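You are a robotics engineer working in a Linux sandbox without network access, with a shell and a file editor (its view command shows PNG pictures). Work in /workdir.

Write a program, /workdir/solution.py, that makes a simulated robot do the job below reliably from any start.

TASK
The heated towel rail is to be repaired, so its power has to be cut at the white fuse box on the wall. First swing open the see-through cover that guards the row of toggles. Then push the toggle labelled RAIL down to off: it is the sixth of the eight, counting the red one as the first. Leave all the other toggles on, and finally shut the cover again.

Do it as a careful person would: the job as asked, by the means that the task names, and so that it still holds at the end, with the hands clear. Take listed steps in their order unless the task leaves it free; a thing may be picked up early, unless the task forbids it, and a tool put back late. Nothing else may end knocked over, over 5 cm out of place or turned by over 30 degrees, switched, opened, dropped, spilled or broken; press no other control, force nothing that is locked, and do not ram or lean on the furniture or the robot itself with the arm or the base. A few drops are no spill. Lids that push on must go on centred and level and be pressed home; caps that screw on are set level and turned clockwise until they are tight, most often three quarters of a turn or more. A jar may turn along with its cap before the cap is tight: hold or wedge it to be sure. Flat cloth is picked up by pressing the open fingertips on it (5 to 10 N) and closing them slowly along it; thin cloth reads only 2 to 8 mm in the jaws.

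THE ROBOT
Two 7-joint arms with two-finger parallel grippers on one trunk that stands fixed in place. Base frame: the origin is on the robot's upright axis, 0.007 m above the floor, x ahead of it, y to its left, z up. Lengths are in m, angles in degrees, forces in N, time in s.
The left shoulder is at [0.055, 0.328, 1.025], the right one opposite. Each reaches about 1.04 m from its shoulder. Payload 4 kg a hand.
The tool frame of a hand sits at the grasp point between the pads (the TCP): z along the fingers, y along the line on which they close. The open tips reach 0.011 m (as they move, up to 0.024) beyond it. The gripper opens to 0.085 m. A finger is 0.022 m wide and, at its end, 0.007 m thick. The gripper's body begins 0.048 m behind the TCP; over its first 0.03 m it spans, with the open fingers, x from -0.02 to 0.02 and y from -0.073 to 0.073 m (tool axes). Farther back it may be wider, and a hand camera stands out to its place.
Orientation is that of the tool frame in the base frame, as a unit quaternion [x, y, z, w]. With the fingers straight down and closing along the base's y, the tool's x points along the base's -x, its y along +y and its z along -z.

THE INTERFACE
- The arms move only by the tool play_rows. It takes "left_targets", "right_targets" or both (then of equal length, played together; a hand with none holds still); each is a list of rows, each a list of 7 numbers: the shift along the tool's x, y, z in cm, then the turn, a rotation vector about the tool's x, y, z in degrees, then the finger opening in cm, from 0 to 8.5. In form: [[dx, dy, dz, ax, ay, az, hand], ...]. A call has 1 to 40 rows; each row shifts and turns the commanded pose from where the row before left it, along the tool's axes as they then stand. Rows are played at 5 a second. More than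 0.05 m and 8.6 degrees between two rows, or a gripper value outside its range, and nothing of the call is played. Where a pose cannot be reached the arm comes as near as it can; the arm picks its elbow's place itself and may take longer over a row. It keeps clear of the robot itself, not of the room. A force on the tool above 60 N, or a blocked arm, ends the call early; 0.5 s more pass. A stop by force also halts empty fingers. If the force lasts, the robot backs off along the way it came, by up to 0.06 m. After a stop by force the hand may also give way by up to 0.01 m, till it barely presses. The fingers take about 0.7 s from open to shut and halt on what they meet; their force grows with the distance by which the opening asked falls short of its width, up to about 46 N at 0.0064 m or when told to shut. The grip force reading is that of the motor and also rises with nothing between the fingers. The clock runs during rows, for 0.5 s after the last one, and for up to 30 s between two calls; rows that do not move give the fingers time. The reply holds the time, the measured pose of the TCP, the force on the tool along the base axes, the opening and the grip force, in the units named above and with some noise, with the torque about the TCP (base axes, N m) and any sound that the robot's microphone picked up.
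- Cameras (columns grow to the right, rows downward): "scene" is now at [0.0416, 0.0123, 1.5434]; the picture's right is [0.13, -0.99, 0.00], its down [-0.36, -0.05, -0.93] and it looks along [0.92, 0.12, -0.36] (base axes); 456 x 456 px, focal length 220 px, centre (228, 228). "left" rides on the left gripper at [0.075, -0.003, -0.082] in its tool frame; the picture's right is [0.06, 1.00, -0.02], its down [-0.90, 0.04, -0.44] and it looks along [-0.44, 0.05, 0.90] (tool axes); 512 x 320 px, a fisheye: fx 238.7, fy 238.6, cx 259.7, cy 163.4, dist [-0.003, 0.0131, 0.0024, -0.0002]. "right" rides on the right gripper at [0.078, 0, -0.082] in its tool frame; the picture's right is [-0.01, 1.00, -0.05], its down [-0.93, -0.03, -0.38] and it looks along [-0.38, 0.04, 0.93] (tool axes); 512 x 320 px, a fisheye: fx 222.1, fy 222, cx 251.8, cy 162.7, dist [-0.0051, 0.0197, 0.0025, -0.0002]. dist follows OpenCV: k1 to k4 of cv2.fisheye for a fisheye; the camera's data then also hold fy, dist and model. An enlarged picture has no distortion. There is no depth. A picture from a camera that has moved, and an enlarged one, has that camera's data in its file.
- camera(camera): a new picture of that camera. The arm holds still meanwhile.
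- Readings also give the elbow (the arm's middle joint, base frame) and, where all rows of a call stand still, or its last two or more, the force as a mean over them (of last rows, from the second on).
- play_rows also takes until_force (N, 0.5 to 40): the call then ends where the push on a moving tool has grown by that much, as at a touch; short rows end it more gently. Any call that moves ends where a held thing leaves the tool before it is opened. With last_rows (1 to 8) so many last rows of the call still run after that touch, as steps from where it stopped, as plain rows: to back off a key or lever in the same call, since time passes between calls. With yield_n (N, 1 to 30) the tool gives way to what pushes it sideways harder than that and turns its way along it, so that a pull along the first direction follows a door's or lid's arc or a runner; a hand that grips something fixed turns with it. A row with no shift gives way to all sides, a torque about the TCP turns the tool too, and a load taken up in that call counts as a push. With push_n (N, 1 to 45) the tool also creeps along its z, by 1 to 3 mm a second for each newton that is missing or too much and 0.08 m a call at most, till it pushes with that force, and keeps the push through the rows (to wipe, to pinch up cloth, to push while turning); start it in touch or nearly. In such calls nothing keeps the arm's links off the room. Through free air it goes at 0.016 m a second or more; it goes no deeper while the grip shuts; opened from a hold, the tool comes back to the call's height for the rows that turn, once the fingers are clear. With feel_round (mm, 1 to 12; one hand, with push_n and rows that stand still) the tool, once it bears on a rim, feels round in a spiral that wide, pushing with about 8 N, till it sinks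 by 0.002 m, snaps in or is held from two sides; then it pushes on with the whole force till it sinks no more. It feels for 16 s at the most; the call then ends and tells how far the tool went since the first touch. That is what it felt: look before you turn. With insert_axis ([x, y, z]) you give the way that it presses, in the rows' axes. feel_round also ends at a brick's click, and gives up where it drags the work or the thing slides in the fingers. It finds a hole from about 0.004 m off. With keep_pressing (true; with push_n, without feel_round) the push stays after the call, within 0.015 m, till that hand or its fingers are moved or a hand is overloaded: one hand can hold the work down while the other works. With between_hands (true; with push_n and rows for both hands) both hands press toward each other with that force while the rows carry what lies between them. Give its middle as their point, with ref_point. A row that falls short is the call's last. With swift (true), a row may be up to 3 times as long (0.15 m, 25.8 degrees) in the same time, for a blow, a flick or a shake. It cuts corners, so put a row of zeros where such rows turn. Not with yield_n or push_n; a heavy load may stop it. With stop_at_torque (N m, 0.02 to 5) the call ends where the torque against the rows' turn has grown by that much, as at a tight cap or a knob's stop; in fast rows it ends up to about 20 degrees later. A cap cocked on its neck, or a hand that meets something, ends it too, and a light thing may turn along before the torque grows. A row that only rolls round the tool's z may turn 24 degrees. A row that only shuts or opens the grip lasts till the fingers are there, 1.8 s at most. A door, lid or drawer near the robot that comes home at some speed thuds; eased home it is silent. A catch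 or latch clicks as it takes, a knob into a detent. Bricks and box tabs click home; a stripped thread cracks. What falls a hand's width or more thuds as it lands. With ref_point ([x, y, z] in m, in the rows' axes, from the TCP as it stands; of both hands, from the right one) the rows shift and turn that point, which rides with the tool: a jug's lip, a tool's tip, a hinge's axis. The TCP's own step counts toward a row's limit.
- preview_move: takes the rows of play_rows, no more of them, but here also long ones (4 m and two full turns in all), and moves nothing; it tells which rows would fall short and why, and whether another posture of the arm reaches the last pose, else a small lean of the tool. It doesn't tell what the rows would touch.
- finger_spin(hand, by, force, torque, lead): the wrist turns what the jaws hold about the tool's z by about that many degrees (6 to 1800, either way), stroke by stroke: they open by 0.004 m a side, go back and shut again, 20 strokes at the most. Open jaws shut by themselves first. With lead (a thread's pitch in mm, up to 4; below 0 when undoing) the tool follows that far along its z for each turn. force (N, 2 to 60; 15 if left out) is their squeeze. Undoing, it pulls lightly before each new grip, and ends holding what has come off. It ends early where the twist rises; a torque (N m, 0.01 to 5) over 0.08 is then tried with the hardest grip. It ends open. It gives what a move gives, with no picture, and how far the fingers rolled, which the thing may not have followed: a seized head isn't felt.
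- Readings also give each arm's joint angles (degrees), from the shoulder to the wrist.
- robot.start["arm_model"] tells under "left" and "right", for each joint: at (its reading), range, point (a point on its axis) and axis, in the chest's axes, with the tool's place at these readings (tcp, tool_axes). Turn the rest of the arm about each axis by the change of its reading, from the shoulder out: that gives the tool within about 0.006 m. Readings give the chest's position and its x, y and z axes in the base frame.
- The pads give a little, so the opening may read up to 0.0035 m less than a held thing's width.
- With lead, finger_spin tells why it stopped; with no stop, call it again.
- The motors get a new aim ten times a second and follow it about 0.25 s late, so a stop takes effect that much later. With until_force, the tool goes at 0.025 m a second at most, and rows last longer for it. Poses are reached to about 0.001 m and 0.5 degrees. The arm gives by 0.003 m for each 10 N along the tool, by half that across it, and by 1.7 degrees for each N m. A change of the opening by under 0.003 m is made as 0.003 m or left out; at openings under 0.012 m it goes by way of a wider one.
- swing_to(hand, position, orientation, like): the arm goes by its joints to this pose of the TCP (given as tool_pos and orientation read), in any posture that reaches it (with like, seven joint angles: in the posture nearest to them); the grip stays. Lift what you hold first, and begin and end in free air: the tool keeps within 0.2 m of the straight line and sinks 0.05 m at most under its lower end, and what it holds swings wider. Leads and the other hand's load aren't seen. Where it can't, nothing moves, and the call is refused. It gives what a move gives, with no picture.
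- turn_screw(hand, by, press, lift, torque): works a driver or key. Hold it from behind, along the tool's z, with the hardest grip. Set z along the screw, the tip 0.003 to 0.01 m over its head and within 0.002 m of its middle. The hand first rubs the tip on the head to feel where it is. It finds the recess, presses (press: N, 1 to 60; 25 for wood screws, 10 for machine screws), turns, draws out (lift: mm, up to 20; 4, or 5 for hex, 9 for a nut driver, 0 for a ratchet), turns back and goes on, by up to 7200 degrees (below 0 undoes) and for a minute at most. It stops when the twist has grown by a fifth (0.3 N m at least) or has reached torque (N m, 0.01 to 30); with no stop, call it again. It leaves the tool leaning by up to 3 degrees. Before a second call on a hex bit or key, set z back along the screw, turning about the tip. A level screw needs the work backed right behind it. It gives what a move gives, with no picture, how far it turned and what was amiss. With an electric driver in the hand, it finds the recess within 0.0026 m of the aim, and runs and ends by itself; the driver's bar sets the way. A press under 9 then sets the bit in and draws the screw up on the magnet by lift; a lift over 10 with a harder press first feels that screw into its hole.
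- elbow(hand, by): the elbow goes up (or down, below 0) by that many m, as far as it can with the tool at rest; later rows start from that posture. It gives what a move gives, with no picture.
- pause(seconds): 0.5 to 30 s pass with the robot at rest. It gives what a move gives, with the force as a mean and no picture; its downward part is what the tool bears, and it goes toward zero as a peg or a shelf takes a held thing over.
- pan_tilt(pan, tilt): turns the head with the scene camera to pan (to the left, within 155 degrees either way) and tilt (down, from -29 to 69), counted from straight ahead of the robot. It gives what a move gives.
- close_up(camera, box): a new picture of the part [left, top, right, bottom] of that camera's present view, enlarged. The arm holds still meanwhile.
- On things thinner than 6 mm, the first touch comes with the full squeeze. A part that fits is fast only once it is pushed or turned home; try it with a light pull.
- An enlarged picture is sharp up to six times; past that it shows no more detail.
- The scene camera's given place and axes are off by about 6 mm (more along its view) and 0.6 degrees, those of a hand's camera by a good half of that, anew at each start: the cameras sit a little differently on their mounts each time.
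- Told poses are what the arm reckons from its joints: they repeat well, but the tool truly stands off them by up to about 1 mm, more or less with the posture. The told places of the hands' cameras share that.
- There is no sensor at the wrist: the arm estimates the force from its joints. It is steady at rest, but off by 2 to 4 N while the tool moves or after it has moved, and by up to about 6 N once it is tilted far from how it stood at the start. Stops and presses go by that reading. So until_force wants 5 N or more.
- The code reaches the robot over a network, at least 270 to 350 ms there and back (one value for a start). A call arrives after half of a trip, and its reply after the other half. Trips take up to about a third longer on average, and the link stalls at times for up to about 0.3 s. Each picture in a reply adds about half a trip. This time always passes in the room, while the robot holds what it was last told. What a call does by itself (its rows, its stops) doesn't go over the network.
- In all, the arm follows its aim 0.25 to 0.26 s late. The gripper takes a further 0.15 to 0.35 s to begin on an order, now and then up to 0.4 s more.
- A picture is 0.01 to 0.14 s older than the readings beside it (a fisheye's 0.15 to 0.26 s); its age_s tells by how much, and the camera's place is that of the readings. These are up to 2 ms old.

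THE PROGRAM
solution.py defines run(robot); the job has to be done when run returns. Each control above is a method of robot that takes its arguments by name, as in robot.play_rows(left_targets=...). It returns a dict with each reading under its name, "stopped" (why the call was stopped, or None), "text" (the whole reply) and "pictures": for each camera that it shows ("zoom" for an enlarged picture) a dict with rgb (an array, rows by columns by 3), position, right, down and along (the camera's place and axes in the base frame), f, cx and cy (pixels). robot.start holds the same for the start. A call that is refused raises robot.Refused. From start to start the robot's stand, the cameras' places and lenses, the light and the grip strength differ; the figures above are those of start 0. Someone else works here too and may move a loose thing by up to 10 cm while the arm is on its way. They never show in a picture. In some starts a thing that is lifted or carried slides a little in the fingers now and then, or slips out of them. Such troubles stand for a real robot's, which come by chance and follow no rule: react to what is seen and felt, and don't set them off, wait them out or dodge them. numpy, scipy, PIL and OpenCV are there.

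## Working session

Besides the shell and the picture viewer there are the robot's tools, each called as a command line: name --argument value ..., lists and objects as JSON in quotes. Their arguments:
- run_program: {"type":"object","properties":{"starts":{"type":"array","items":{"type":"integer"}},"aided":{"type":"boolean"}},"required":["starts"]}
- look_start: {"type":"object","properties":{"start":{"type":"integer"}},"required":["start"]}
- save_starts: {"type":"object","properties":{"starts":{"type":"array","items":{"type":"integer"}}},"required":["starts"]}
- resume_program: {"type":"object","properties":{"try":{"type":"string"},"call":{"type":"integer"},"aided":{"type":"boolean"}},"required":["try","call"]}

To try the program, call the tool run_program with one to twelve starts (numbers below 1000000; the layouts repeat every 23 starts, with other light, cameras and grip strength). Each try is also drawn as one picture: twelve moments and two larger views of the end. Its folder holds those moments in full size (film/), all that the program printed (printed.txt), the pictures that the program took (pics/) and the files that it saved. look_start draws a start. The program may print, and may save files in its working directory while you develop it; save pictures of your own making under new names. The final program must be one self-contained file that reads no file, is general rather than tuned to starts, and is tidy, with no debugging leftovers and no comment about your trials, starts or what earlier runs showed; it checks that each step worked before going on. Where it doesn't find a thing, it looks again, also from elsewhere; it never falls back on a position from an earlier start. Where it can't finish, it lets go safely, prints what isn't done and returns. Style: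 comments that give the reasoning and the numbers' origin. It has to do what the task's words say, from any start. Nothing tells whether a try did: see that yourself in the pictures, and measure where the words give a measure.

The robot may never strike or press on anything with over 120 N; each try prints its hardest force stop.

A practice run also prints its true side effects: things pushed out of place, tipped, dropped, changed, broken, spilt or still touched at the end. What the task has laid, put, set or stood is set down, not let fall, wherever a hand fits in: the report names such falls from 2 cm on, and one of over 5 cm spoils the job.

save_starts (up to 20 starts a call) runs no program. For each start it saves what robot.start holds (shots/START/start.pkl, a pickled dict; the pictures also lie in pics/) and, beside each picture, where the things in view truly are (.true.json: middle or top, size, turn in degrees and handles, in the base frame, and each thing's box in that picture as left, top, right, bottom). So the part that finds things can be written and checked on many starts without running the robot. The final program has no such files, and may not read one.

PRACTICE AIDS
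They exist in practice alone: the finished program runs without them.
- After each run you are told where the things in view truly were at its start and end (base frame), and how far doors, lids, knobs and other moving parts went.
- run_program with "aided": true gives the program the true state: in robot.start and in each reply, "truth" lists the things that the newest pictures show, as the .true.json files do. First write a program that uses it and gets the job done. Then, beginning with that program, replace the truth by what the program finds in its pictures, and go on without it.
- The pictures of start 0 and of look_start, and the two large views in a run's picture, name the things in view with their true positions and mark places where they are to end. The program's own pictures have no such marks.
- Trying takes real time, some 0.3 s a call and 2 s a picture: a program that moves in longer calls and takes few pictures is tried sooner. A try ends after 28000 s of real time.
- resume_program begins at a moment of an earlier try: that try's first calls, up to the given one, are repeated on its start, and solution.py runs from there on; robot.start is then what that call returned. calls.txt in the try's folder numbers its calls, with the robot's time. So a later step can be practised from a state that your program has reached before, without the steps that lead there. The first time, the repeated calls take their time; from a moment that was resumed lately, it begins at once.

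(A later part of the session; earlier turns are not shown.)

run_program --starts '[4014,4015,4016,4017,4018,4019,4020,4021,4022,4023,4024]'

```text
start 4014: the program ran to its end; ended at 208 s after 107 calls; force stops 0; side effects: none; picture: runs/052_start4014/film.png
truly, at the start (base frame, m): fuse box cover middle [0.879, 0.005, 1.509], turned to 0.0 degrees (shut 0.0, open 110.0); key safe door middle [0.557, -0.311, 1.402], turned to 0.0 degrees (shut 0.0, open 110.0); wind-up torch switch middle [0.594, -0.212, 0.857], slid to 0.0 (shut 0.0, open 0.015); torch crank middle [0.662, -0.279, 0.868], turned to 0.0 degrees (shut 0.0, open 360.0); shoe dryer timer middle [0.515, -0.135, 0.816], turned to 0.0 degrees (shut 0.0, open 180.0); wind-up torch middle [0.628, -0.246, 0.829], turned -135.0 degrees; key safe right wheel middle [0.503, -0.359, 1.539], turned to 0.0 degrees (shut 0.0, open 324.0); key safe middle wheel middle [0.555, -0.307, 1.539], turned to 0.0 degrees (shut 0.0, open 324.0)
truly, at the end (base frame, m): fuse box cover middle [0.879, 0.005, 1.509], turned to -0.0 degrees (shut 0.0, open 110.0); towel rail breaker middle [0.838, -0.055, 1.483], slid to -0.0 (shut 0.0, open 0.015); key safe door middle [0.557, -0.311, 1.402], turned to 0.0 degrees (shut 0.0, open 110.0); torch crank middle [0.662, -0.279, 0.868], turned to 0.0 degrees (shut 0.0, open 360.0); shoe dryer timer middle [0.515, -0.135, 0.816], turned to 0.0 degrees (shut 0.0, open 180.0); wind-up torch middle [0.628, -0.246, 0.829], turned -135.0 degrees; key safe right wheel middle [0.503, -0.359, 1.539], turned to 0.0 degrees (shut 0.0, open 324.0); key safe middle wheel middle [0.555, -0.307, 1.539], turned to 0.0 degrees (shut 0.0, open 324.0)
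truly, parts that move: fuse box cover turns from 0 (shut) to 110 (open) degrees: 0 at the start, 0 to 93.3 on the way, -0 at the end; key safe door turns from 0 (shut) to 110 (open) degrees: 0 at the start, 0 to 0 on the way, 0 at the end; wind-up torch switch slides from 0 (shut) to 15 (open) mm: 0 at the start, 0 to 0 on the way, 0 at the end; torch crank turns from 0 (shut) to 360 (open) degrees: 0 at the start, 0 to 0 on the way, 0 at the end; shoe dryer timer turns from 0 (shut) to 180 (open) degrees: 0 at the start, 0 to 0 on the way, 0 at the end; key safe right wheel turns from 0 (shut) to 324 (open) degrees: 0 at the start, 0 to 0 on the way, 0 at the end; key safe middle wheel turns from 0 (shut) to 324 (open) degrees: 0 at the start, 0 to 0 on the way, 0 at the end; towel rail breaker slides from 0 (shut) to 15 (open) mm: 14.8 at the start, -0 to 14.8 on the way, -0 at the end
Done: RAIL is off and the cover is shut.

start 4015: the program ran to its end; ended at 232 s after 119 calls; force stops 0; side effects: none; picture: runs/052_start4015/film.png
truly, at the start (base frame, m): fuse box cover middle [0.859, -0.086, 1.358], turned to 15.3 degrees (shut 0.0, open 110.0); key safe door middle [0.572, -0.384, 1.263], turned to 0.0 degrees (shut 0.0, open 110.0); key safe middle wheel middle [0.571, -0.38, 1.385], turned to 0.0 degrees (shut 0.0, open 324.0); key safe left wheel middle [0.622, -0.338, 1.385], turned to 0.0 degrees (shut 0.0, open 324.0); shoe dryer timer middle [0.552, -0.223, 0.738], turned to 0.0 degrees (shut 0.0, open 180.0)
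truly, at the end (base frame, m): fuse box cover middle [0.888, -0.133, 1.358], turned to -0.0 degrees (shut 0.0, open 110.0); towel rail breaker middle [0.847, -0.182, 1.335], slid to -0.0 (shut 0.0, open 0.013); key safe door middle [0.572, -0.384, 1.263], turned to 0.0 degrees (shut 0.0, open 110.0); key safe middle wheel middle [0.571, -0.38, 1.385], turned to 0.0 degrees (shut 0.0, open 324.0); key safe left wheel middle [0.622, -0.338, 1.385], turned to 0.0 degrees (shut 0.0, open 324.0); shoe dryer timer middle [0.552, -0.223, 0.738], turned to 0.0 degrees (shut 0.0, open 180.0)
truly, parts that move: fuse box cover turns from 0 (shut) to 110 (open) degrees: 15.3 at the start, 0 to 94.5 on the way, -0 at the end; key safe door turns from 0 (shut) to 110 (open) degrees: 0 at the start, 0 to 0 on the way, 0 at the end; key safe middle wheel turns from 0 (shut) to 324 (open) degrees: 0 at the start, 0 to 0 on the way, 0 at the end; key safe left wheel turns from 0 (shut) to 324 (open) degrees: 0 at the start, 0 to 0 on the way, 0 at the end; shoe dryer timer turns from 0 (shut) to 180 (open) degrees: 0 at the start, 0 to 0 on the way, 0 at the end; towel rail breaker slides from 0 (shut) to 13 (open) mm: 13.2 at the start, -0 to 13.2 on the way, -0 at the end; laundry breaker slides from 0 (shut) to 13 (open) mm: 13.2 at the start, 13.2 to 13.2 on the way, 13.2 at the end; bench sockets breaker slides from 0 (shut) to 13 (open) mm: 13.2 at the start, 13.2 to 13.2 on the way, 13.2 at the end
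Done: RAIL is off and the cover is shut.

start 4016: the program ran to its end; ended at 365 s after 196 calls; force stops 0; side effects: none; picture: runs/052_start4016/film.png
truly, at the start (base frame, m): fuse box cover middle [0.953, -0.153, 1.482], turned to 0.0 degrees (shut 0.0, open 110.0); key safe door middle [0.632, -0.455, 1.378], turned to 0.0 degrees (shut 0.0, open 110.0); shoe dryer timer middle [0.596, -0.282, 0.807], turned to 0.0 degrees (shut 0.0, open 180.0); wind-up torch switch middle [0.67, -0.359, 0.846], slid to 0.0 (shut 0.0, open 0.014)
truly, at the end (base frame, m): fuse box cover middle [0.953, -0.153, 1.482], turned to -0.0 degrees (shut 0.0, open 110.0); towel rail breaker middle [0.912, -0.211, 1.457], slid to -0.0 (shut 0.0, open 0.014); key safe door middle [0.632, -0.455, 1.378], turned to 0.0 degrees (shut 0.0, open 110.0); shoe dryer timer middle [0.596, -0.282, 0.807], turned to 0.0 degrees (shut 0.0, open 180.0); wind-up torch switch middle [0.67, -0.359, 0.846], slid to 0.0 (shut 0.0, open 0.014); wind-up torch middle [0.703, -0.393, 0.819], turned -136.0 degrees; torch crank middle [0.736, -0.426, 0.857], turned to 0.0 degrees (shut 0.0, open 360.0)
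truly, parts that move: fuse box cover turns from 0 (shut) to 110 (open) degrees: 0 at the start, 0 to 95.5 on the way, -0 at the end; key safe door turns from 0 (shut) to 110 (open) degrees: 0 at the start, 0 to 0 on the way, 0 at the end; shoe dryer timer turns from 0 (shut) to 180 (open) degrees: 0 at the start, 0 to 0 on the way, 0 at the end; wind-up torch switch slides from 0 (shut) to 14 (open) mm: 0 at the start, 0 to 0 on the way, 0 at the end; towel rail breaker slides from 0 (shut) to 14 (open) mm: 14.4 at the start, -0 to 14.4 on the way, -0 at the end; key safe left wheel turns from 0 (shut) to 324 (open) degrees: 0 at the start, 0 to 0 on the way, 0 at the end; laundry breaker slides from 0 (shut) to 14 (open) mm: 14.4 at the start, 14.4 to 14.4 on the way, 14.4 at the end; bench sockets breaker slides from 0 (shut) to 14 (open) mm: 14.4 at the start, 14.4 to 14.4 on the way, 14.4 at the end
Done: RAIL is off and the cover is shut.

start 4017: the program ran to its end; ended at 213 s after 109 calls; force stops 0; side effects: none; picture: runs/052_start4017/film.png
truly, at the start (base frame, m): fuse box cover middle [0.801, 0.098, 1.371], turned to 17.4 degrees (shut 0.0, open 110.0); key safe door middle [0.583, -0.259, 1.276], turned to 0.0 degrees (shut 0.0, open 110.0); key safe right wheel middle [0.539, -0.307, 1.398], turned to 0.0 degrees (shut 0.0, open 324.0); key safe middle wheel middle [0.581, -0.255, 1.398], turned to 0.0 degrees (shut 0.0, open 324.0); key safe left wheel middle [0.623, -0.203, 1.398], turned to 0.0 degrees (shut 0.0, open 324.0)
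truly, at the end (base frame, m): fuse box cover middle [0.843, 0.052, 1.371], turned to -0.0 degrees (shut 0.0, open 110.0); towel rail breaker middle [0.813, -0.005, 1.348], slid to -0.0 (shut 0.0, open 0.013); key safe door middle [0.583, -0.259, 1.276], turned to 0.0 degrees (shut 0.0, open 110.0); key safe right wheel middle [0.539, -0.307, 1.398], turned to 0.0 degrees (shut 0.0, open 324.0); key safe middle wheel middle [0.581, -0.255, 1.398], turned to 0.0 degrees (shut 0.0, open 324.0); key safe left wheel middle [0.623, -0.203, 1.398], turned to 0.0 degrees (shut 0.0, open 324.0)
truly, parts that move: fuse box cover turns from 0 (shut) to 110 (open) degrees: 17.4 at the start, -0 to 95.5 on the way, -0 at the end; key safe door turns from 0 (shut) to 110 (open) degrees: 0 at the start, 0 to 0 on the way, 0 at the end; key safe right wheel turns from 0 (shut) to 324 (open) degrees: 0 at the start, 0 to 0 on the way, 0 at the end; key safe middle wheel turns from 0 (shut) to 324 (open) degrees: 0 at the start, 0 to 0 on the way, 0 at the end; key safe left wheel turns from 0 (shut) to 324 (open) degrees: 0 at the start, 0 to 0 on the way, 0 at the end; towel rail breaker slides from 0 (shut) to 13 (open) mm: 13.3 at the start, -0 to 13.3 on the way, -0 at the end; laundry breaker slides from 0 (shut) to 13 (open) mm: 13.3 at the start, 13.3 to 13.3 on the way, 13.3 at the end; bench sockets breaker slides from 0 (shut) to 13 (open) mm: 13.3 at the start, 13.3 to 13.3 on the way, 13.3 at the end
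Done: RAIL is off and the cover is shut.

start 4018: the program ran to its end; ended at 212 s after 111 calls; force stops 0; side effects: none; picture: runs/052_start4018/film.png
truly, at the start (base frame, m): fuse box cover middle [0.601, 0.711, 1.542], turned to 0.0 degrees (shut 0.0, open 110.0); shoe dryer timer middle [0.472, 0.339, 0.841], turned to 0.0 degrees (shut 0.0, open 180.0); wind-up torch switch middle [0.583, 0.35, 0.883], slid to 0.0 (shut 0.0, open 0.015); wind-up torch middle [0.632, 0.354, 0.854], turned -85.0 degrees; torch crank middle [0.68, 0.359, 0.894], turned to -0.0 degrees (shut 0.0, open 360.0); key safe door middle [0.636, 0.256, 1.434], turned to 0.0 degrees (shut 0.0, open 110.0)
truly, at the end (base frame, m): fuse box cover middle [0.601, 0.711, 1.542], turned to 0.0 degrees (shut 0.0, open 110.0); towel rail breaker middle [0.621, 0.641, 1.515], slid to -0.0 (shut 0.0, open 0.015); shoe dryer timer middle [0.472, 0.339, 0.841], turned to 0.0 degrees (shut 0.0, open 180.0); wind-up torch switch middle [0.583, 0.35, 0.883], slid to 0.0 (shut 0.0, open 0.015); wind-up torch middle [0.632, 0.354, 0.854], turned -85.0 degrees; torch crank middle [0.68, 0.359, 0.894], turned to -0.0 degrees (shut 0.0, open 360.0)
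truly, parts that move: fuse box cover turns from 0 (shut) to 110 (open) degrees: 0 at the start, 0 to 89.4 on the way, 0 at the end; shoe dryer timer turns from 0 (shut) to 180 (open) degrees: 0 at the start, 0 to 0 on the way, 0 at the end; wind-up torch switch slides from 0 (shut) to 15 (open) mm: 0 at the start, 0 to 0 on the way, 0 at the end; torch crank turns from 0 (shut) to 360 (open) degrees: -0 at the start, -0 to -0 on the way, -0 at the end; key safe door turns from 0 (shut) to 110 (open) degrees: 0 at the start, 0 to 0 on the way, 0 at the end; towel rail breaker slides from 0 (shut) to 15 (open) mm: 14.9 at the start, -0 to 14.9 on the way, -0 at the end; boiler breaker slides from 0 (shut) to 15 (open) mm: 14.9 at the start, 14.9 to 14.9 on the way, 14.9 at the end; store sockets breaker slides from 0 (shut) to 15 (open) mm: 14.9 at the start, 14.9 to 14.9 on the way, 14.9 at the end
Done: RAIL is off and the cover is shut.

start 4019: the program ran to its end; ended at 208 s after 118 calls; force stops 0; side effects: none; picture: runs/052_start4019/film.png
truly, at the start (base frame, m): fuse box cover middle [0.661, 0.671, 1.52], turned to 0.0 degrees (shut 0.0, open 110.0); boiler filling tap middle [0.649, -0.478, 1.071], turned to -0.0 degrees (shut 0.0, open 90.0); shoe dryer timer middle [0.507, 0.31, 0.821], turned to 0.0 degrees (shut 0.0, open 180.0); wind-up torch switch middle [0.617, 0.313, 0.862], slid to 0.0 (shut 0.0, open 0.015); wind-up torch middle [0.666, 0.314, 0.834], turned -89.0 degrees; key safe door middle [0.663, 0.216, 1.412], turned to 0.0 degrees (shut 0.0, open 110.0); torch crank middle [0.714, 0.315, 0.874], turned to -0.0 degrees (shut 0.0, open 360.0)
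truly, at the end (base frame, m): fuse box cover middle [0.661, 0.671, 1.52], turned to 0.0 degrees (shut 0.0, open 110.0); towel rail breaker middle [0.676, 0.599, 1.493], slid to -0.0 (shut 0.0, open 0.015); boiler filling tap middle [0.649, -0.478, 1.071], turned to -0.0 degrees (shut 0.0, open 90.0); shoe dryer timer middle [0.507, 0.31, 0.821], turned to 0.0 degrees (shut 0.0, open 180.0); wind-up torch switch middle [0.617, 0.313, 0.862], slid to 0.0 (shut 0.0, open 0.015); wind-up torch middle [0.666, 0.314, 0.834], turned -89.0 degrees; key safe door middle [0.663, 0.216, 1.412], turned to 0.0 degrees (shut 0.0, open 110.0)
truly, parts that move: fuse box cover turns from 0 (shut) to 110 (open) degrees: 0 at the start, 0 to 92.4 on the way, 0 at the end; boiler filling tap turns from 0 (shut) to 90 (open) degrees: -0 at the start, -0 to -0 on the way, -0 at the end; shoe dryer timer turns from 0 (shut) to 180 (open) degrees: 0 at the start, 0 to 0 on the way, 0 at the end; wind-up torch switch slides from 0 (shut) to 15 (open) mm: 0 at the start, 0 to 0 on the way, 0 at the end; key safe door turns from 0 (shut) to 110 (open) degrees: 0 at the start, 0 to 0 on the way, 0 at the end; torch crank turns from 0 (shut) to 360 (open) degrees: -0 at the start, -0 to -0 on the way, -0 at the end; towel rail breaker slides from 0 (shut) to 15 (open) mm: 14.9 at the start, -0 to 14.9 on the way, -0 at the end; boiler breaker slides from 0 (shut) to 15 (open) mm: 14.9 at the start, 14.9 to 14.9 on the way, 14.9 at the end
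Done: RAIL is off and the cover is shut.

start 4020: the program ran to its end; ended at 258 s after 136 calls; force stops 0; side effects: none; picture: runs/052_start4020/film.png
truly, at the start (base frame, m): fuse box cover middle [0.763, -0.159, 1.353], turned to 16.4 degrees (shut 0.0, open 110.0); key safe door middle [0.517, -0.492, 1.258], turned to 0.0 degrees (shut 0.0, open 110.0); wind-up torch switch middle [0.549, -0.403, 0.771], slid to 0.0 (shut 0.0, open 0.013); shoe dryer timer middle [0.477, -0.335, 0.734], turned to 0.0 degrees (shut 0.0, open 180.0); torch crank middle [0.611, -0.462, 0.781], turned to 0.0 degrees (shut 0.0, open 360.0); wind-up torch middle [0.58, -0.433, 0.745], turned -133.0 degrees
truly, at the end (base frame, m): fuse box cover middle [0.799, -0.205, 1.353], turned to -0.0 degrees (shut 0.0, open 110.0); towel rail breaker middle [0.764, -0.259, 1.329], slid to -0.0 (shut 0.0, open 0.013); key safe door middle [0.517, -0.492, 1.258], turned to 0.0 degrees (shut 0.0, open 110.0); key safe middle wheel middle [0.515, -0.488, 1.379], turned to 0.0 degrees (shut 0.0, open 324.0); key safe left wheel middle [0.561, -0.44, 1.379], turned to 0.0 degrees (shut 0.0, open 324.0); boiler breaker middle [0.702, -0.325, 1.342], slid to 0.0132 (shut 0.0, open 0.013); shoe dryer timer middle [0.477, -0.335, 0.734], turned to 0.0 degrees (shut 0.0, open 180.0); store sockets breaker middle [0.733, -0.292, 1.342], slid to 0.0132 (shut 0.0, open 0.013); torch crank middle [0.611, -0.462, 0.781], turned to 0.0 degrees (shut 0.0, open 360.0); wind-up torch middle [0.58, -0.433, 0.745], turned -133.0 degrees
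truly, parts that move: fuse box cover turns from 0 (shut) to 110 (open) degrees: 16.4 at the start, 0 to 95.6 on the way, -0 at the end; key safe door turns from 0 (shut) to 110 (open) degrees: 0 at the start, 0 to 0 on the way, 0 at the end; wind-up torch switch slides from 0 (shut) to 13 (open) mm: 0 at the start, 0 to 0 on the way, 0 at the end; shoe dryer timer turns from 0 (shut) to 180 (open) degrees: 0 at the start, 0 to 0 on the way, 0 at the end; torch crank turns from 0 (shut) to 360 (open) degrees: 0 at the start, 0 to 0 on the way, 0 at the end; towel rail breaker slides from 0 (shut) to 13 (open) mm: 13.2 at the start, -0 to 13.2 on the way, -0 at the end; boiler breaker slides from 0 (shut) to 13 (open) mm: 13.2 at the start, 13.2 to 13.2 on the way, 13.2 at the end; store sockets breaker slides from 0 (shut) to 13 (open) mm: 13.2 at the start, 13.2 to 13.2 on the way, 13.2 at the end
Done: RAIL is off and the cover is shut.

start 4021: the program ran to its end; ended at 366 s after 193 calls; force stops 0; side effects: none; picture: runs/052_start4021/film.png
truly, at the start (base frame, m): fuse box cover middle [0.944, -0.136, 1.482], turned to 0.0 degrees (shut 0.0, open 110.0); key safe door middle [0.604, -0.413, 1.378], turned to 0.0 degrees (shut 0.0, open 110.0); wind-up torch switch middle [0.648, -0.32, 0.848], slid to 0.0 (shut 0.0, open 0.014); shoe dryer timer middle [0.58, -0.238, 0.808], turned to 0.0 degrees (shut 0.0, open 180.0); torch crank middle [0.709, -0.391, 0.859], turned to 0.0 degrees (shut 0.0, open 360.0); wind-up torch middle [0.679, -0.356, 0.82], turned -140.0 degrees; key safe right wheel middle [0.547, -0.455, 1.511], turned to 0.0 degrees (shut 0.0, open 324.0)
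truly, at the end (base frame, m): fuse box cover middle [0.944, -0.136, 1.482], turned to -0.0 degrees (shut 0.0, open 110.0); towel rail breaker middle [0.899, -0.19, 1.456], slid to -0.0 (shut 0.0, open 0.014); key safe door middle [0.604, -0.413, 1.378], turned to 0.0 degrees (shut 0.0, open 110.0); shoe dryer timer middle [0.58, -0.238, 0.808], turned to 0.0 degrees (shut 0.0, open 180.0); wind-up torch switch middle [0.648, -0.32, 0.848], slid to 0.0 (shut 0.0, open 0.014); wind-up torch middle [0.679, -0.356, 0.82], turned -140.0 degrees; torch crank middle [0.709, -0.391, 0.859], turned to 0.0 degrees (shut 0.0, open 360.0)
truly, parts that move: fuse box cover turns from 0 (shut) to 110 (open) degrees: 0 at the start, 0 to 91.1 on the way, -0 at the end; key safe door turns from 0 (shut) to 110 (open) degrees: 0 at the start, 0 to 0 on the way, 0 at the end; wind-up torch switch slides from 0 (shut) to 14 (open) mm: 0 at the start, 0 to 0 on the way, 0 at the end; shoe dryer timer turns from 0 (shut) to 180 (open) degrees: 0 at the start, 0 to 0 on the way, 0 at the end; torch crank turns from 0 (shut) to 360 (open) degrees: 0 at the start, 0 to 0 on the way, 0 at the end; key safe right wheel turns from 0 (shut) to 324 (open) degrees: 0 at the start, 0 to 0 on the way, 0 at the end; towel rail breaker slides from 0 (shut) to 14 (open) mm: 14.4 at the start, -0 to 14.4 on the way, -0 at the end; store sockets breaker slides from 0 (shut) to 14 (open) mm: 14.4 at the start, 14.4 to 14.4 on the way, 14.4 at the end
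Done: RAIL is off and the cover is shut.

start 4022: the program ran to its end; ended at 203 s after 109 calls; force stops 0; side effects: none; picture: runs/052_start4022/film.png
truly, at the start (base frame, m): fuse box cover middle [0.835, 0.085, 1.475], turned to 15.1 degrees (shut 0.0, open 110.0); key safe door middle [0.576, -0.283, 1.371], turned to 0.0 degrees (shut 0.0, open 110.0); wind-up torch switch middle [0.607, -0.184, 0.838], slid to 0.0 (shut 0.0, open 0.014); key safe right wheel middle [0.526, -0.333, 1.504], turned to 0.0 degrees (shut 0.0, open 324.0); torch crank middle [0.677, -0.247, 0.849], turned to -0.0 degrees (shut 0.0, open 360.0); shoe dryer timer middle [0.527, -0.113, 0.798], turned to 0.0 degrees (shut 0.0, open 180.0); key safe middle wheel middle [0.574, -0.279, 1.504], turned to 0.0 degrees (shut 0.0, open 324.0); wind-up torch middle [0.642, -0.216, 0.81], turned -132.0 degrees
truly, at the end (base frame, m): fuse box cover middle [0.874, 0.041, 1.475], turned to 0.0 degrees (shut 0.0, open 110.0); towel rail breaker middle [0.838, -0.019, 1.449], slid to -0.0 (shut 0.0, open 0.014); key safe door middle [0.576, -0.283, 1.371], turned to 0.0 degrees (shut 0.0, open 110.0); key safe right wheel middle [0.526, -0.333, 1.504], turned to 0.0 degrees (shut 0.0, open 324.0); torch crank middle [0.677, -0.247, 0.849], turned to -0.0 degrees (shut 0.0, open 360.0); shoe dryer timer middle [0.527, -0.113, 0.798], turned to 0.0 degrees (shut 0.0, open 180.0); key safe middle wheel middle [0.574, -0.279, 1.504], turned to 0.0 degrees (shut 0.0, open 324.0); wind-up torch middle [0.642, -0.216, 0.81], turned -132.0 degrees
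truly, parts that move: fuse box cover turns from 0 (shut) to 110 (open) degrees: 15.1 at the start, 0 to 94.6 on the way, 0 at the end; key safe door turns from 0 (shut) to 110 (open) degrees: 0 at the start, 0 to 0 on the way, 0 at the end; wind-up torch switch slides from 0 (shut) to 14 (open) mm: 0 at the start, 0 to 0 on the way, 0 at the end; key safe right wheel turns from 0 (shut) to 324 (open) degrees: 0 at the start, 0 to 0 on the way, 0 at the end; torch crank turns from 0 (shut) to 360 (open) degrees: -0 at the start, -0 to -0 on the way, -0 at the end; shoe dryer timer turns from 0 (shut) to 180 (open) degrees: 0 at the start, 0 to 0 on the way, 0 at the end; key safe middle wheel turns from 0 (shut) to 324 (open) degrees: 0 at the start, 0 to 0 on the way, 0 at the end; store sockets breaker slides from 0 (shut) to 14 (open) mm: 14.4 at the start, 14.4 to 14.4 on the way, 14.4 at the end
Done: RAIL is off and the cover is shut.

start 4023: the program ran to its end; ended at 307 s after 174 calls; force stops 0; side effects: none; picture: runs/052_start4023/film.png
truly, at the start (base frame, m): fuse box cover middle [0.92, -0.113, 1.497], turned to 10.0 degrees (shut 0.0, open 110.0); key safe door middle [0.596, -0.422, 1.392], turned to 0.0 degrees (shut 0.0, open 110.0); shoe dryer timer middle [0.573, -0.246, 0.816], turned to 0.0 degrees (shut 0.0, open 180.0); wind-up torch switch middle [0.642, -0.329, 0.856], slid to 0.0 (shut 0.0, open 0.015); wind-up torch middle [0.673, -0.366, 0.828], turned -140.0 degrees; torch crank middle [0.703, -0.402, 0.867], turned to -0.0 degrees (shut 0.0, open 360.0); key safe right wheel middle [0.539, -0.464, 1.526], turned to 0.0 degrees (shut 0.0, open 324.0)
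truly, at the end (base frame, m): fuse box cover middle [0.942, -0.145, 1.497], turned to -0.0 degrees (shut 0.0, open 110.0); towel rail breaker middle [0.897, -0.2, 1.471], slid to -0.0 (shut 0.0, open 0.015); key safe door middle [0.596, -0.422, 1.392], turned to 0.0 degrees (shut 0.0, open 110.0); shoe dryer timer middle [0.573, -0.246, 0.816], turned to 0.0 degrees (shut 0.0, open 180.0); wind-up torch switch middle [0.642, -0.329, 0.856], slid to 0.0 (shut 0.0, open 0.015); wind-up torch middle [0.673, -0.366, 0.828], turned -140.0 degrees; torch crank middle [0.703, -0.402, 0.867], turned to -0.0 degrees (shut 0.0, open 360.0)
truly, parts that move: fuse box cover turns from 0 (shut) to 110 (open) degrees: 10 at the start, -0 to 90 on the way, -0 at the end; key safe door turns from 0 (shut) to 110 (open) degrees: 0 at the start, 0 to 0 on the way, 0 at the end; shoe dryer timer turns from 0 (shut) to 180 (open) degrees: 0 at the start, 0 to 0 on the way, 0 at the end; wind-up torch switch slides from 0 (shut) to 15 (open) mm: 0 at the start, 0 to 0 on the way, 0 at the end; torch crank turns from 0 (shut) to 360 (open) degrees: -0 at the start, -0 to -0 on the way, -0 at the end; key safe right wheel turns from 0 (shut) to 324 (open) degrees: 0 at the start, 0 to 0 on the way, 0 at the end; towel rail breaker slides from 0 (shut) to 15 (open) mm: 14.5 at the start, -0 to 14.5 on the way, -0 at the end; laundry breaker slides from 0 (shut) to 15 (open) mm: 14.5 at the start, 14.5 to 14.5 on the way, 14.5 at the end
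Done: RAIL is off and the cover is shut.

start 4024: the program ran to its end; ended at 196 s after 100 calls; force stops 0; side effects: none; picture: runs/052_start4024/film.png
truly, at the start (base frame, m): fuse box cover middle [0.826, 0.095, 1.499], turned to 16.8 degrees (shut 0.0, open 110.0); key safe door middle [0.567, -0.283, 1.393], turned to 0.0 degrees (shut 0.0, open 110.0); wind-up torch switch middle [0.599, -0.183, 0.855], slid to 0.0 (shut 0.0, open 0.015); torch crank middle [0.67, -0.246, 0.866], turned to -0.0 degrees (shut 0.0, open 360.0); shoe dryer timer middle [0.517, -0.111, 0.814], turned to 0.0 degrees (shut 0.0, open 180.0); wind-up torch middle [0.635, -0.215, 0.827], turned -132.0 degrees; key safe right wheel middle [0.516, -0.333, 1.528], turned to 0.0 degrees (shut 0.0, open 324.0); key safe middle wheel middle [0.565, -0.279, 1.528], turned to 0.0 degrees (shut 0.0, open 324.0)
truly, at the end (base frame, m): fuse box cover middle [0.869, 0.045, 1.499], turned to -0.0 degrees (shut 0.0, open 110.0); towel rail breaker middle [0.832, -0.016, 1.473], slid to -0.0 (shut 0.0, open 0.015); key safe door middle [0.567, -0.283, 1.393], turned to 0.0 degrees (shut 0.0, open 110.0); torch crank middle [0.67, -0.246, 0.866], turned to -0.0 degrees (shut 0.0, open 360.0); shoe dryer timer middle [0.517, -0.111, 0.814], turned to 0.0 degrees (shut 0.0, open 180.0); wind-up torch middle [0.635, -0.215, 0.827], turned -132.0 degrees; key safe right wheel middle [0.516, -0.333, 1.528], turned to 0.0 degrees (shut 0.0, open 324.0); key safe middle wheel middle [0.565, -0.279, 1.528], turned to 0.0 degrees (shut 0.0, open 324.0)
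truly, parts that move: fuse box cover turns from 0 (shut) to 110 (open) degrees: 16.8 at the start, 0 to 95.3 on the way, -0 at the end; key safe door turns from 0 (shut) to 110 (open) degrees: 0 at the start, 0 to 0 on the way, 0 at the end; wind-up torch switch slides from 0 (shut) to 15 (open) mm: 0 at the start, 0 to 0 on the way, 0 at the end; torch crank turns from 0 (shut) to 360 (open) degrees: -0 at the start, -0 to -0 on the way, -0 at the end; shoe dryer timer turns from 0 (shut) to 180 (open) degrees: 0 at the start, 0 to 0 on the way, 0 at the end; key safe right wheel turns from 0 (shut) to 324 (open) degrees: 0 at the start, 0 to 0 on the way, 0 at the end; key safe middle wheel turns from 0 (shut) to 324 (open) degrees: 0 at the start, 0 to 0 on the way, 0 at the end; towel rail breaker slides from 0 (shut) to 15 (open) mm: 14.6 at the start, -0 to 14.6 on the way, -0 at the end
Done: RAIL is off and the cover is shut.
```

View /workdir/runs/051_start4013/film.png

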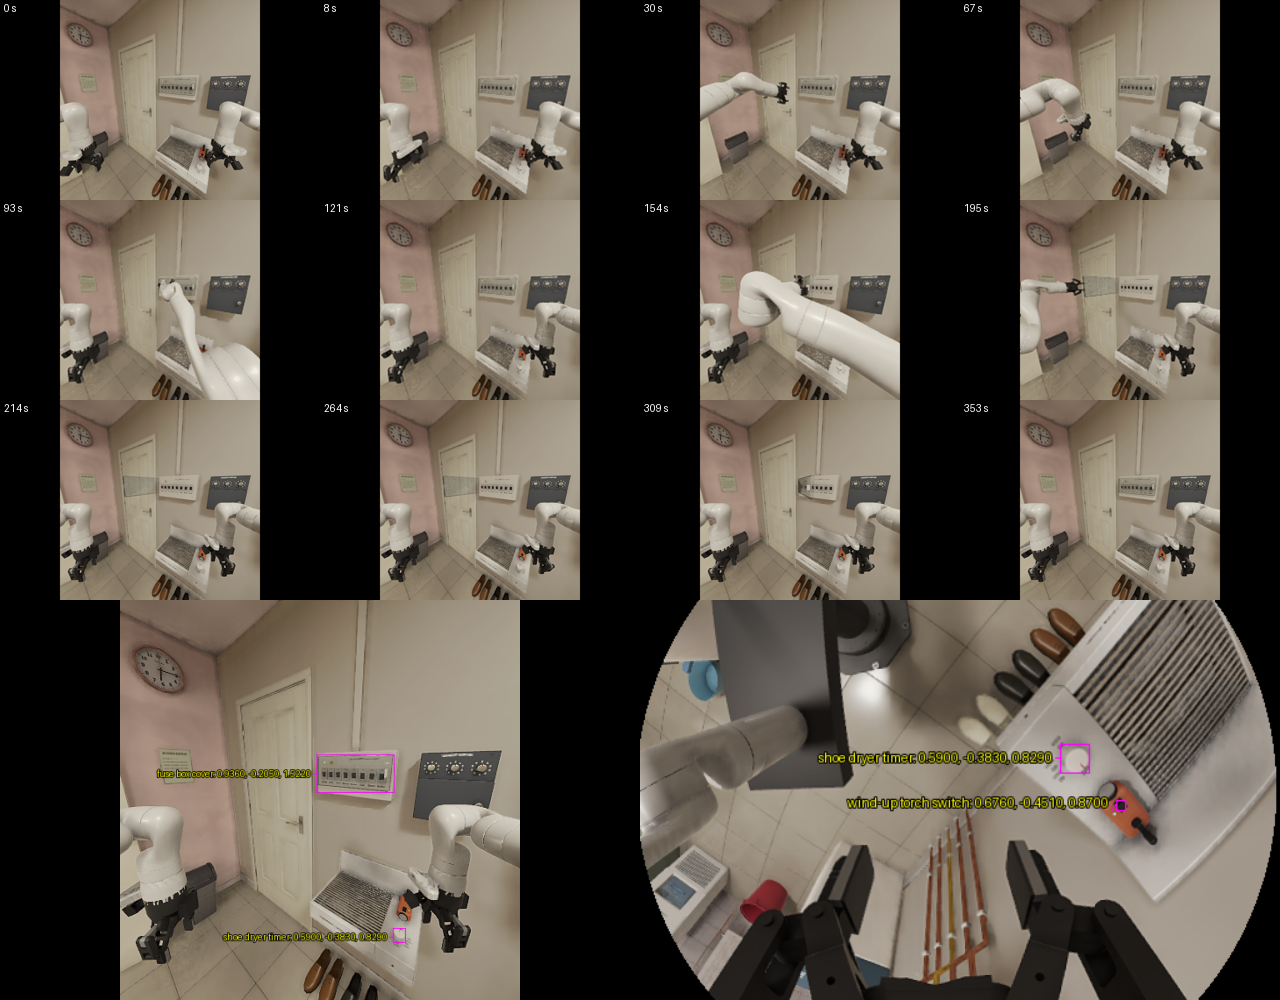

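```bash
cd /workdir && cmp main.py solution.py && echo same; head -5 runs/051_start4002/calls.txt | cut -c1-250; grep -n "push_n" runs/051_start4002/calls.txt | cut -c1-300; ls runs/051_start4002 runs/051_start4002/pics | head -70; cat runs/051_start4002/printed.txt
```

```text
same
1 0.2 s camera
2 0.7 s close_up
3 1.4 s camera
4 1.9 s close_up
5 2.7 s camera
runs/051_start4002:
calls.txt
film
film.png
pics
printed.txt
solution.py

runs/051_start4002/pics:
000_left.json
000_left.png
000_right.json
000_right.png
000_scene.json
000_scene.png
001_scene.json
001_scene.png
002_zoom.json
002_zoom.png
003_scene.json
003_scene.png
004_zoom.json
004_zoom.png
005_scene.json
005_scene.png
006_zoom.json
006_zoom.png
020_left.json
020_left.png
021_zoom.json
021_zoom.png
025_left.json
025_left.png
026_zoom.json
026_zoom.png
031_left.json
031_left.png
032_zoom.json
032_zoom.png
037_left.json
037_left.png
038_zoom.json
038_zoom.png
072_scene.json
072_scene.png
073_zoom.json
073_zoom.png
099_scene.json
099_scene.png
100_zoom.json
100_zoom.png
108_left.json
108_left.png
109_zoom.json
109_zoom.png
129_scene.json
129_scene.png
130_zoom.json
130_zoom.png
Done: RAIL is off and the cover is shut.
```

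```bash
cd /workdir && for d in runs/051_start40* runs/052_start40*; do echo "$(basename $d) calls=$(wc -l < $d/calls.txt) closeups=$(grep -c close_up $d/calls.txt) seq=$(ls $d/pics | grep png | grep -v zoom | grep -v '^000' | sed 's/.*_//; s/\.png//; s/scene/S/; s/left/L/; s/right/R/' | tr -d '\n') | $(cat $d/printed.txt | tr '\n' ' ')"; done
python3 - <<'E'
import glob,os
from PIL import Image
tiles=[]
for d,n in (("runs/051_start4002","100_zoom.png"),("runs/051_start4002","006_zoom.png")):
    tiles.append(Image.open(f"{d}/pics/{n}"))
im=Image.open("runs/051_start4002/pics/100_zoom.png"); print(im.size)
im.resize((im.width*2,im.height*2),Image.LANCZOS).save("/tmp/row_after.png")
E
```

```text
051_start4002 calls=105 closeups=11 seq=SSSLLLLSSLS | Done: RAIL is off and the cover is shut. 
051_start4003 calls=112 closeups=11 seq=SSSLLLLSSLS | Done: RAIL is off and the cover is shut. 
051_start4004 calls=181 closeups=21 seq=SSSLLLLRRRRSSSSSSLSRS | Done: RAIL is off and the cover is shut. 
051_start4005 calls=130 closeups=15 seq=SSSLLLLSSSSSSLS | Done: RAIL is off and the cover is shut. 
051_start4006 calls=174 closeups=15 seq=SSSLLLLRRRRSSLS | Done: RAIL is off and the cover is shut. 
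051_start4007 calls=114 closeups=15 seq=SSSSSSSLLLLSSLS | Done: RAIL is off and the cover is shut. 
051_start4008 calls=115 closeups=11 seq=SSSLLLLSSLS | Done: RAIL is off and the cover is shut. 
051_start4009 calls=175 closeups=16 seq=SSSLLLLRRRRSSLSS | Done: RAIL is off and the cover is shut. 
051_start4010 calls=178 closeups=19 seq=SSSLLLLRRRRSSSSSSLS | Done: RAIL is off and the cover is shut. 
051_start4011 calls=189 closeups=17 seq=SSSLLLLRRRRSSSLSS | Done: RAIL is off and the cover is shut. 
051_start4012 calls=112 closeups=11 seq=SSSLLLLSSLS | Done: RAIL is off and the cover is shut. 
051_start4013 calls=194 closeups=22 seq=SSSLLLLRRRRSSSSSSSLSRS | Done: RAIL is off and the cover is shut. 
052_start4014 calls=107 closeups=11 seq=SSSLLLLSSLS | Done: RAIL is off and the cover is shut. 
052_start4015 calls=119 closeups=15 seq=SSSLLLLSSSSSSLS | Done: RAIL is off and the cover is shut. 
052_start4016 calls=196 closeups=21 seq=SSSSSSSLLLLRRRRSSSLSS | Done: RAIL is off and the cover is shut. 
052_start4017 calls=109 closeups=11 seq=SSSLLLLSSLS | Done: RAIL is off and the cover is shut. 
052_start4018 calls=111 closeups=11 seq=SSSLLLLSSLS | Done: RAIL is off and the cover is shut. 
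052_start4019 calls=118 closeups=15 seq=SSSLLLLSSSSSSLS | Done: RAIL is off and the cover is shut. 
052_start4020 calls=136 closeups=15 seq=SSSSSSSLLLLSSLS | Done: RAIL is off and the cover is shut. 
052_start4021 calls=193 closeups=21 seq=SSSLLLLRRRRSSSSSSSLSS | Done: RAIL is off and the cover is shut. 
052_start4022 calls=109 closeups=11 seq=SSSLLLLSSLS | Done: RAIL is off and the cover is shut. 
052_start4023 calls=174 closeups=17 seq=SSSLLLLRRRRSSLSRS | Done: RAIL is off and the cover is shut. 
052_start4024 calls=100 closeups=11 seq=SSSLLLLSSLS | Done: RAIL is off and the cover is shut. 
(456, 456)
```

View /tmp/row_after.png

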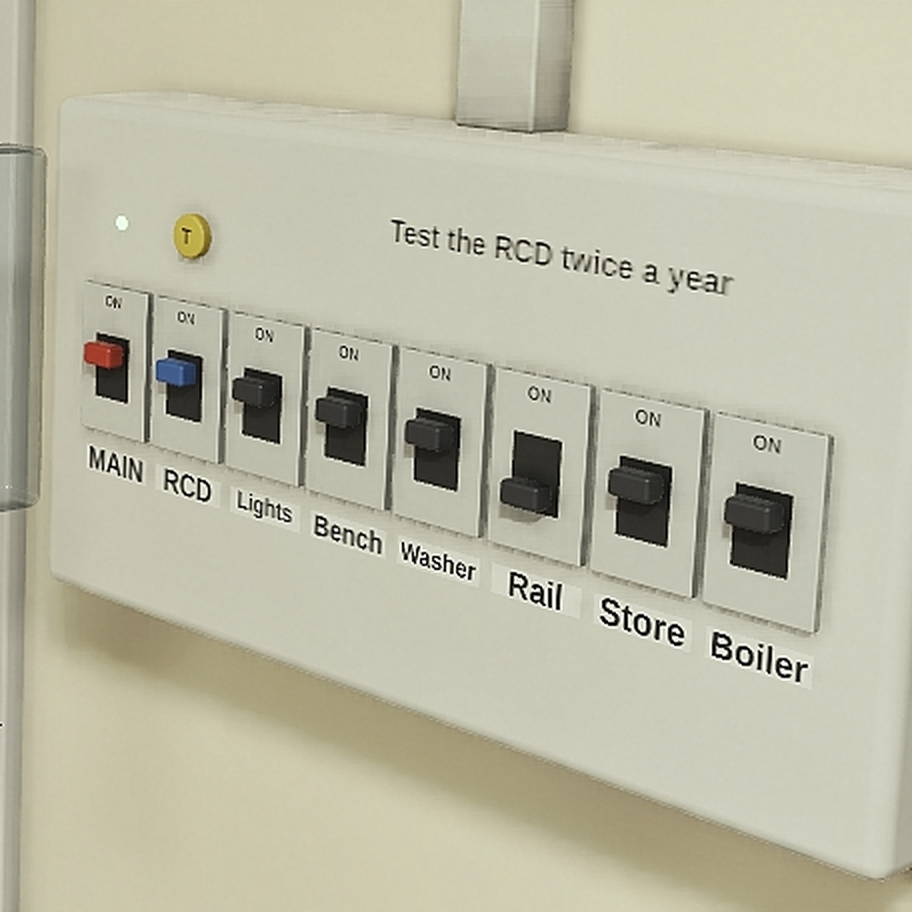

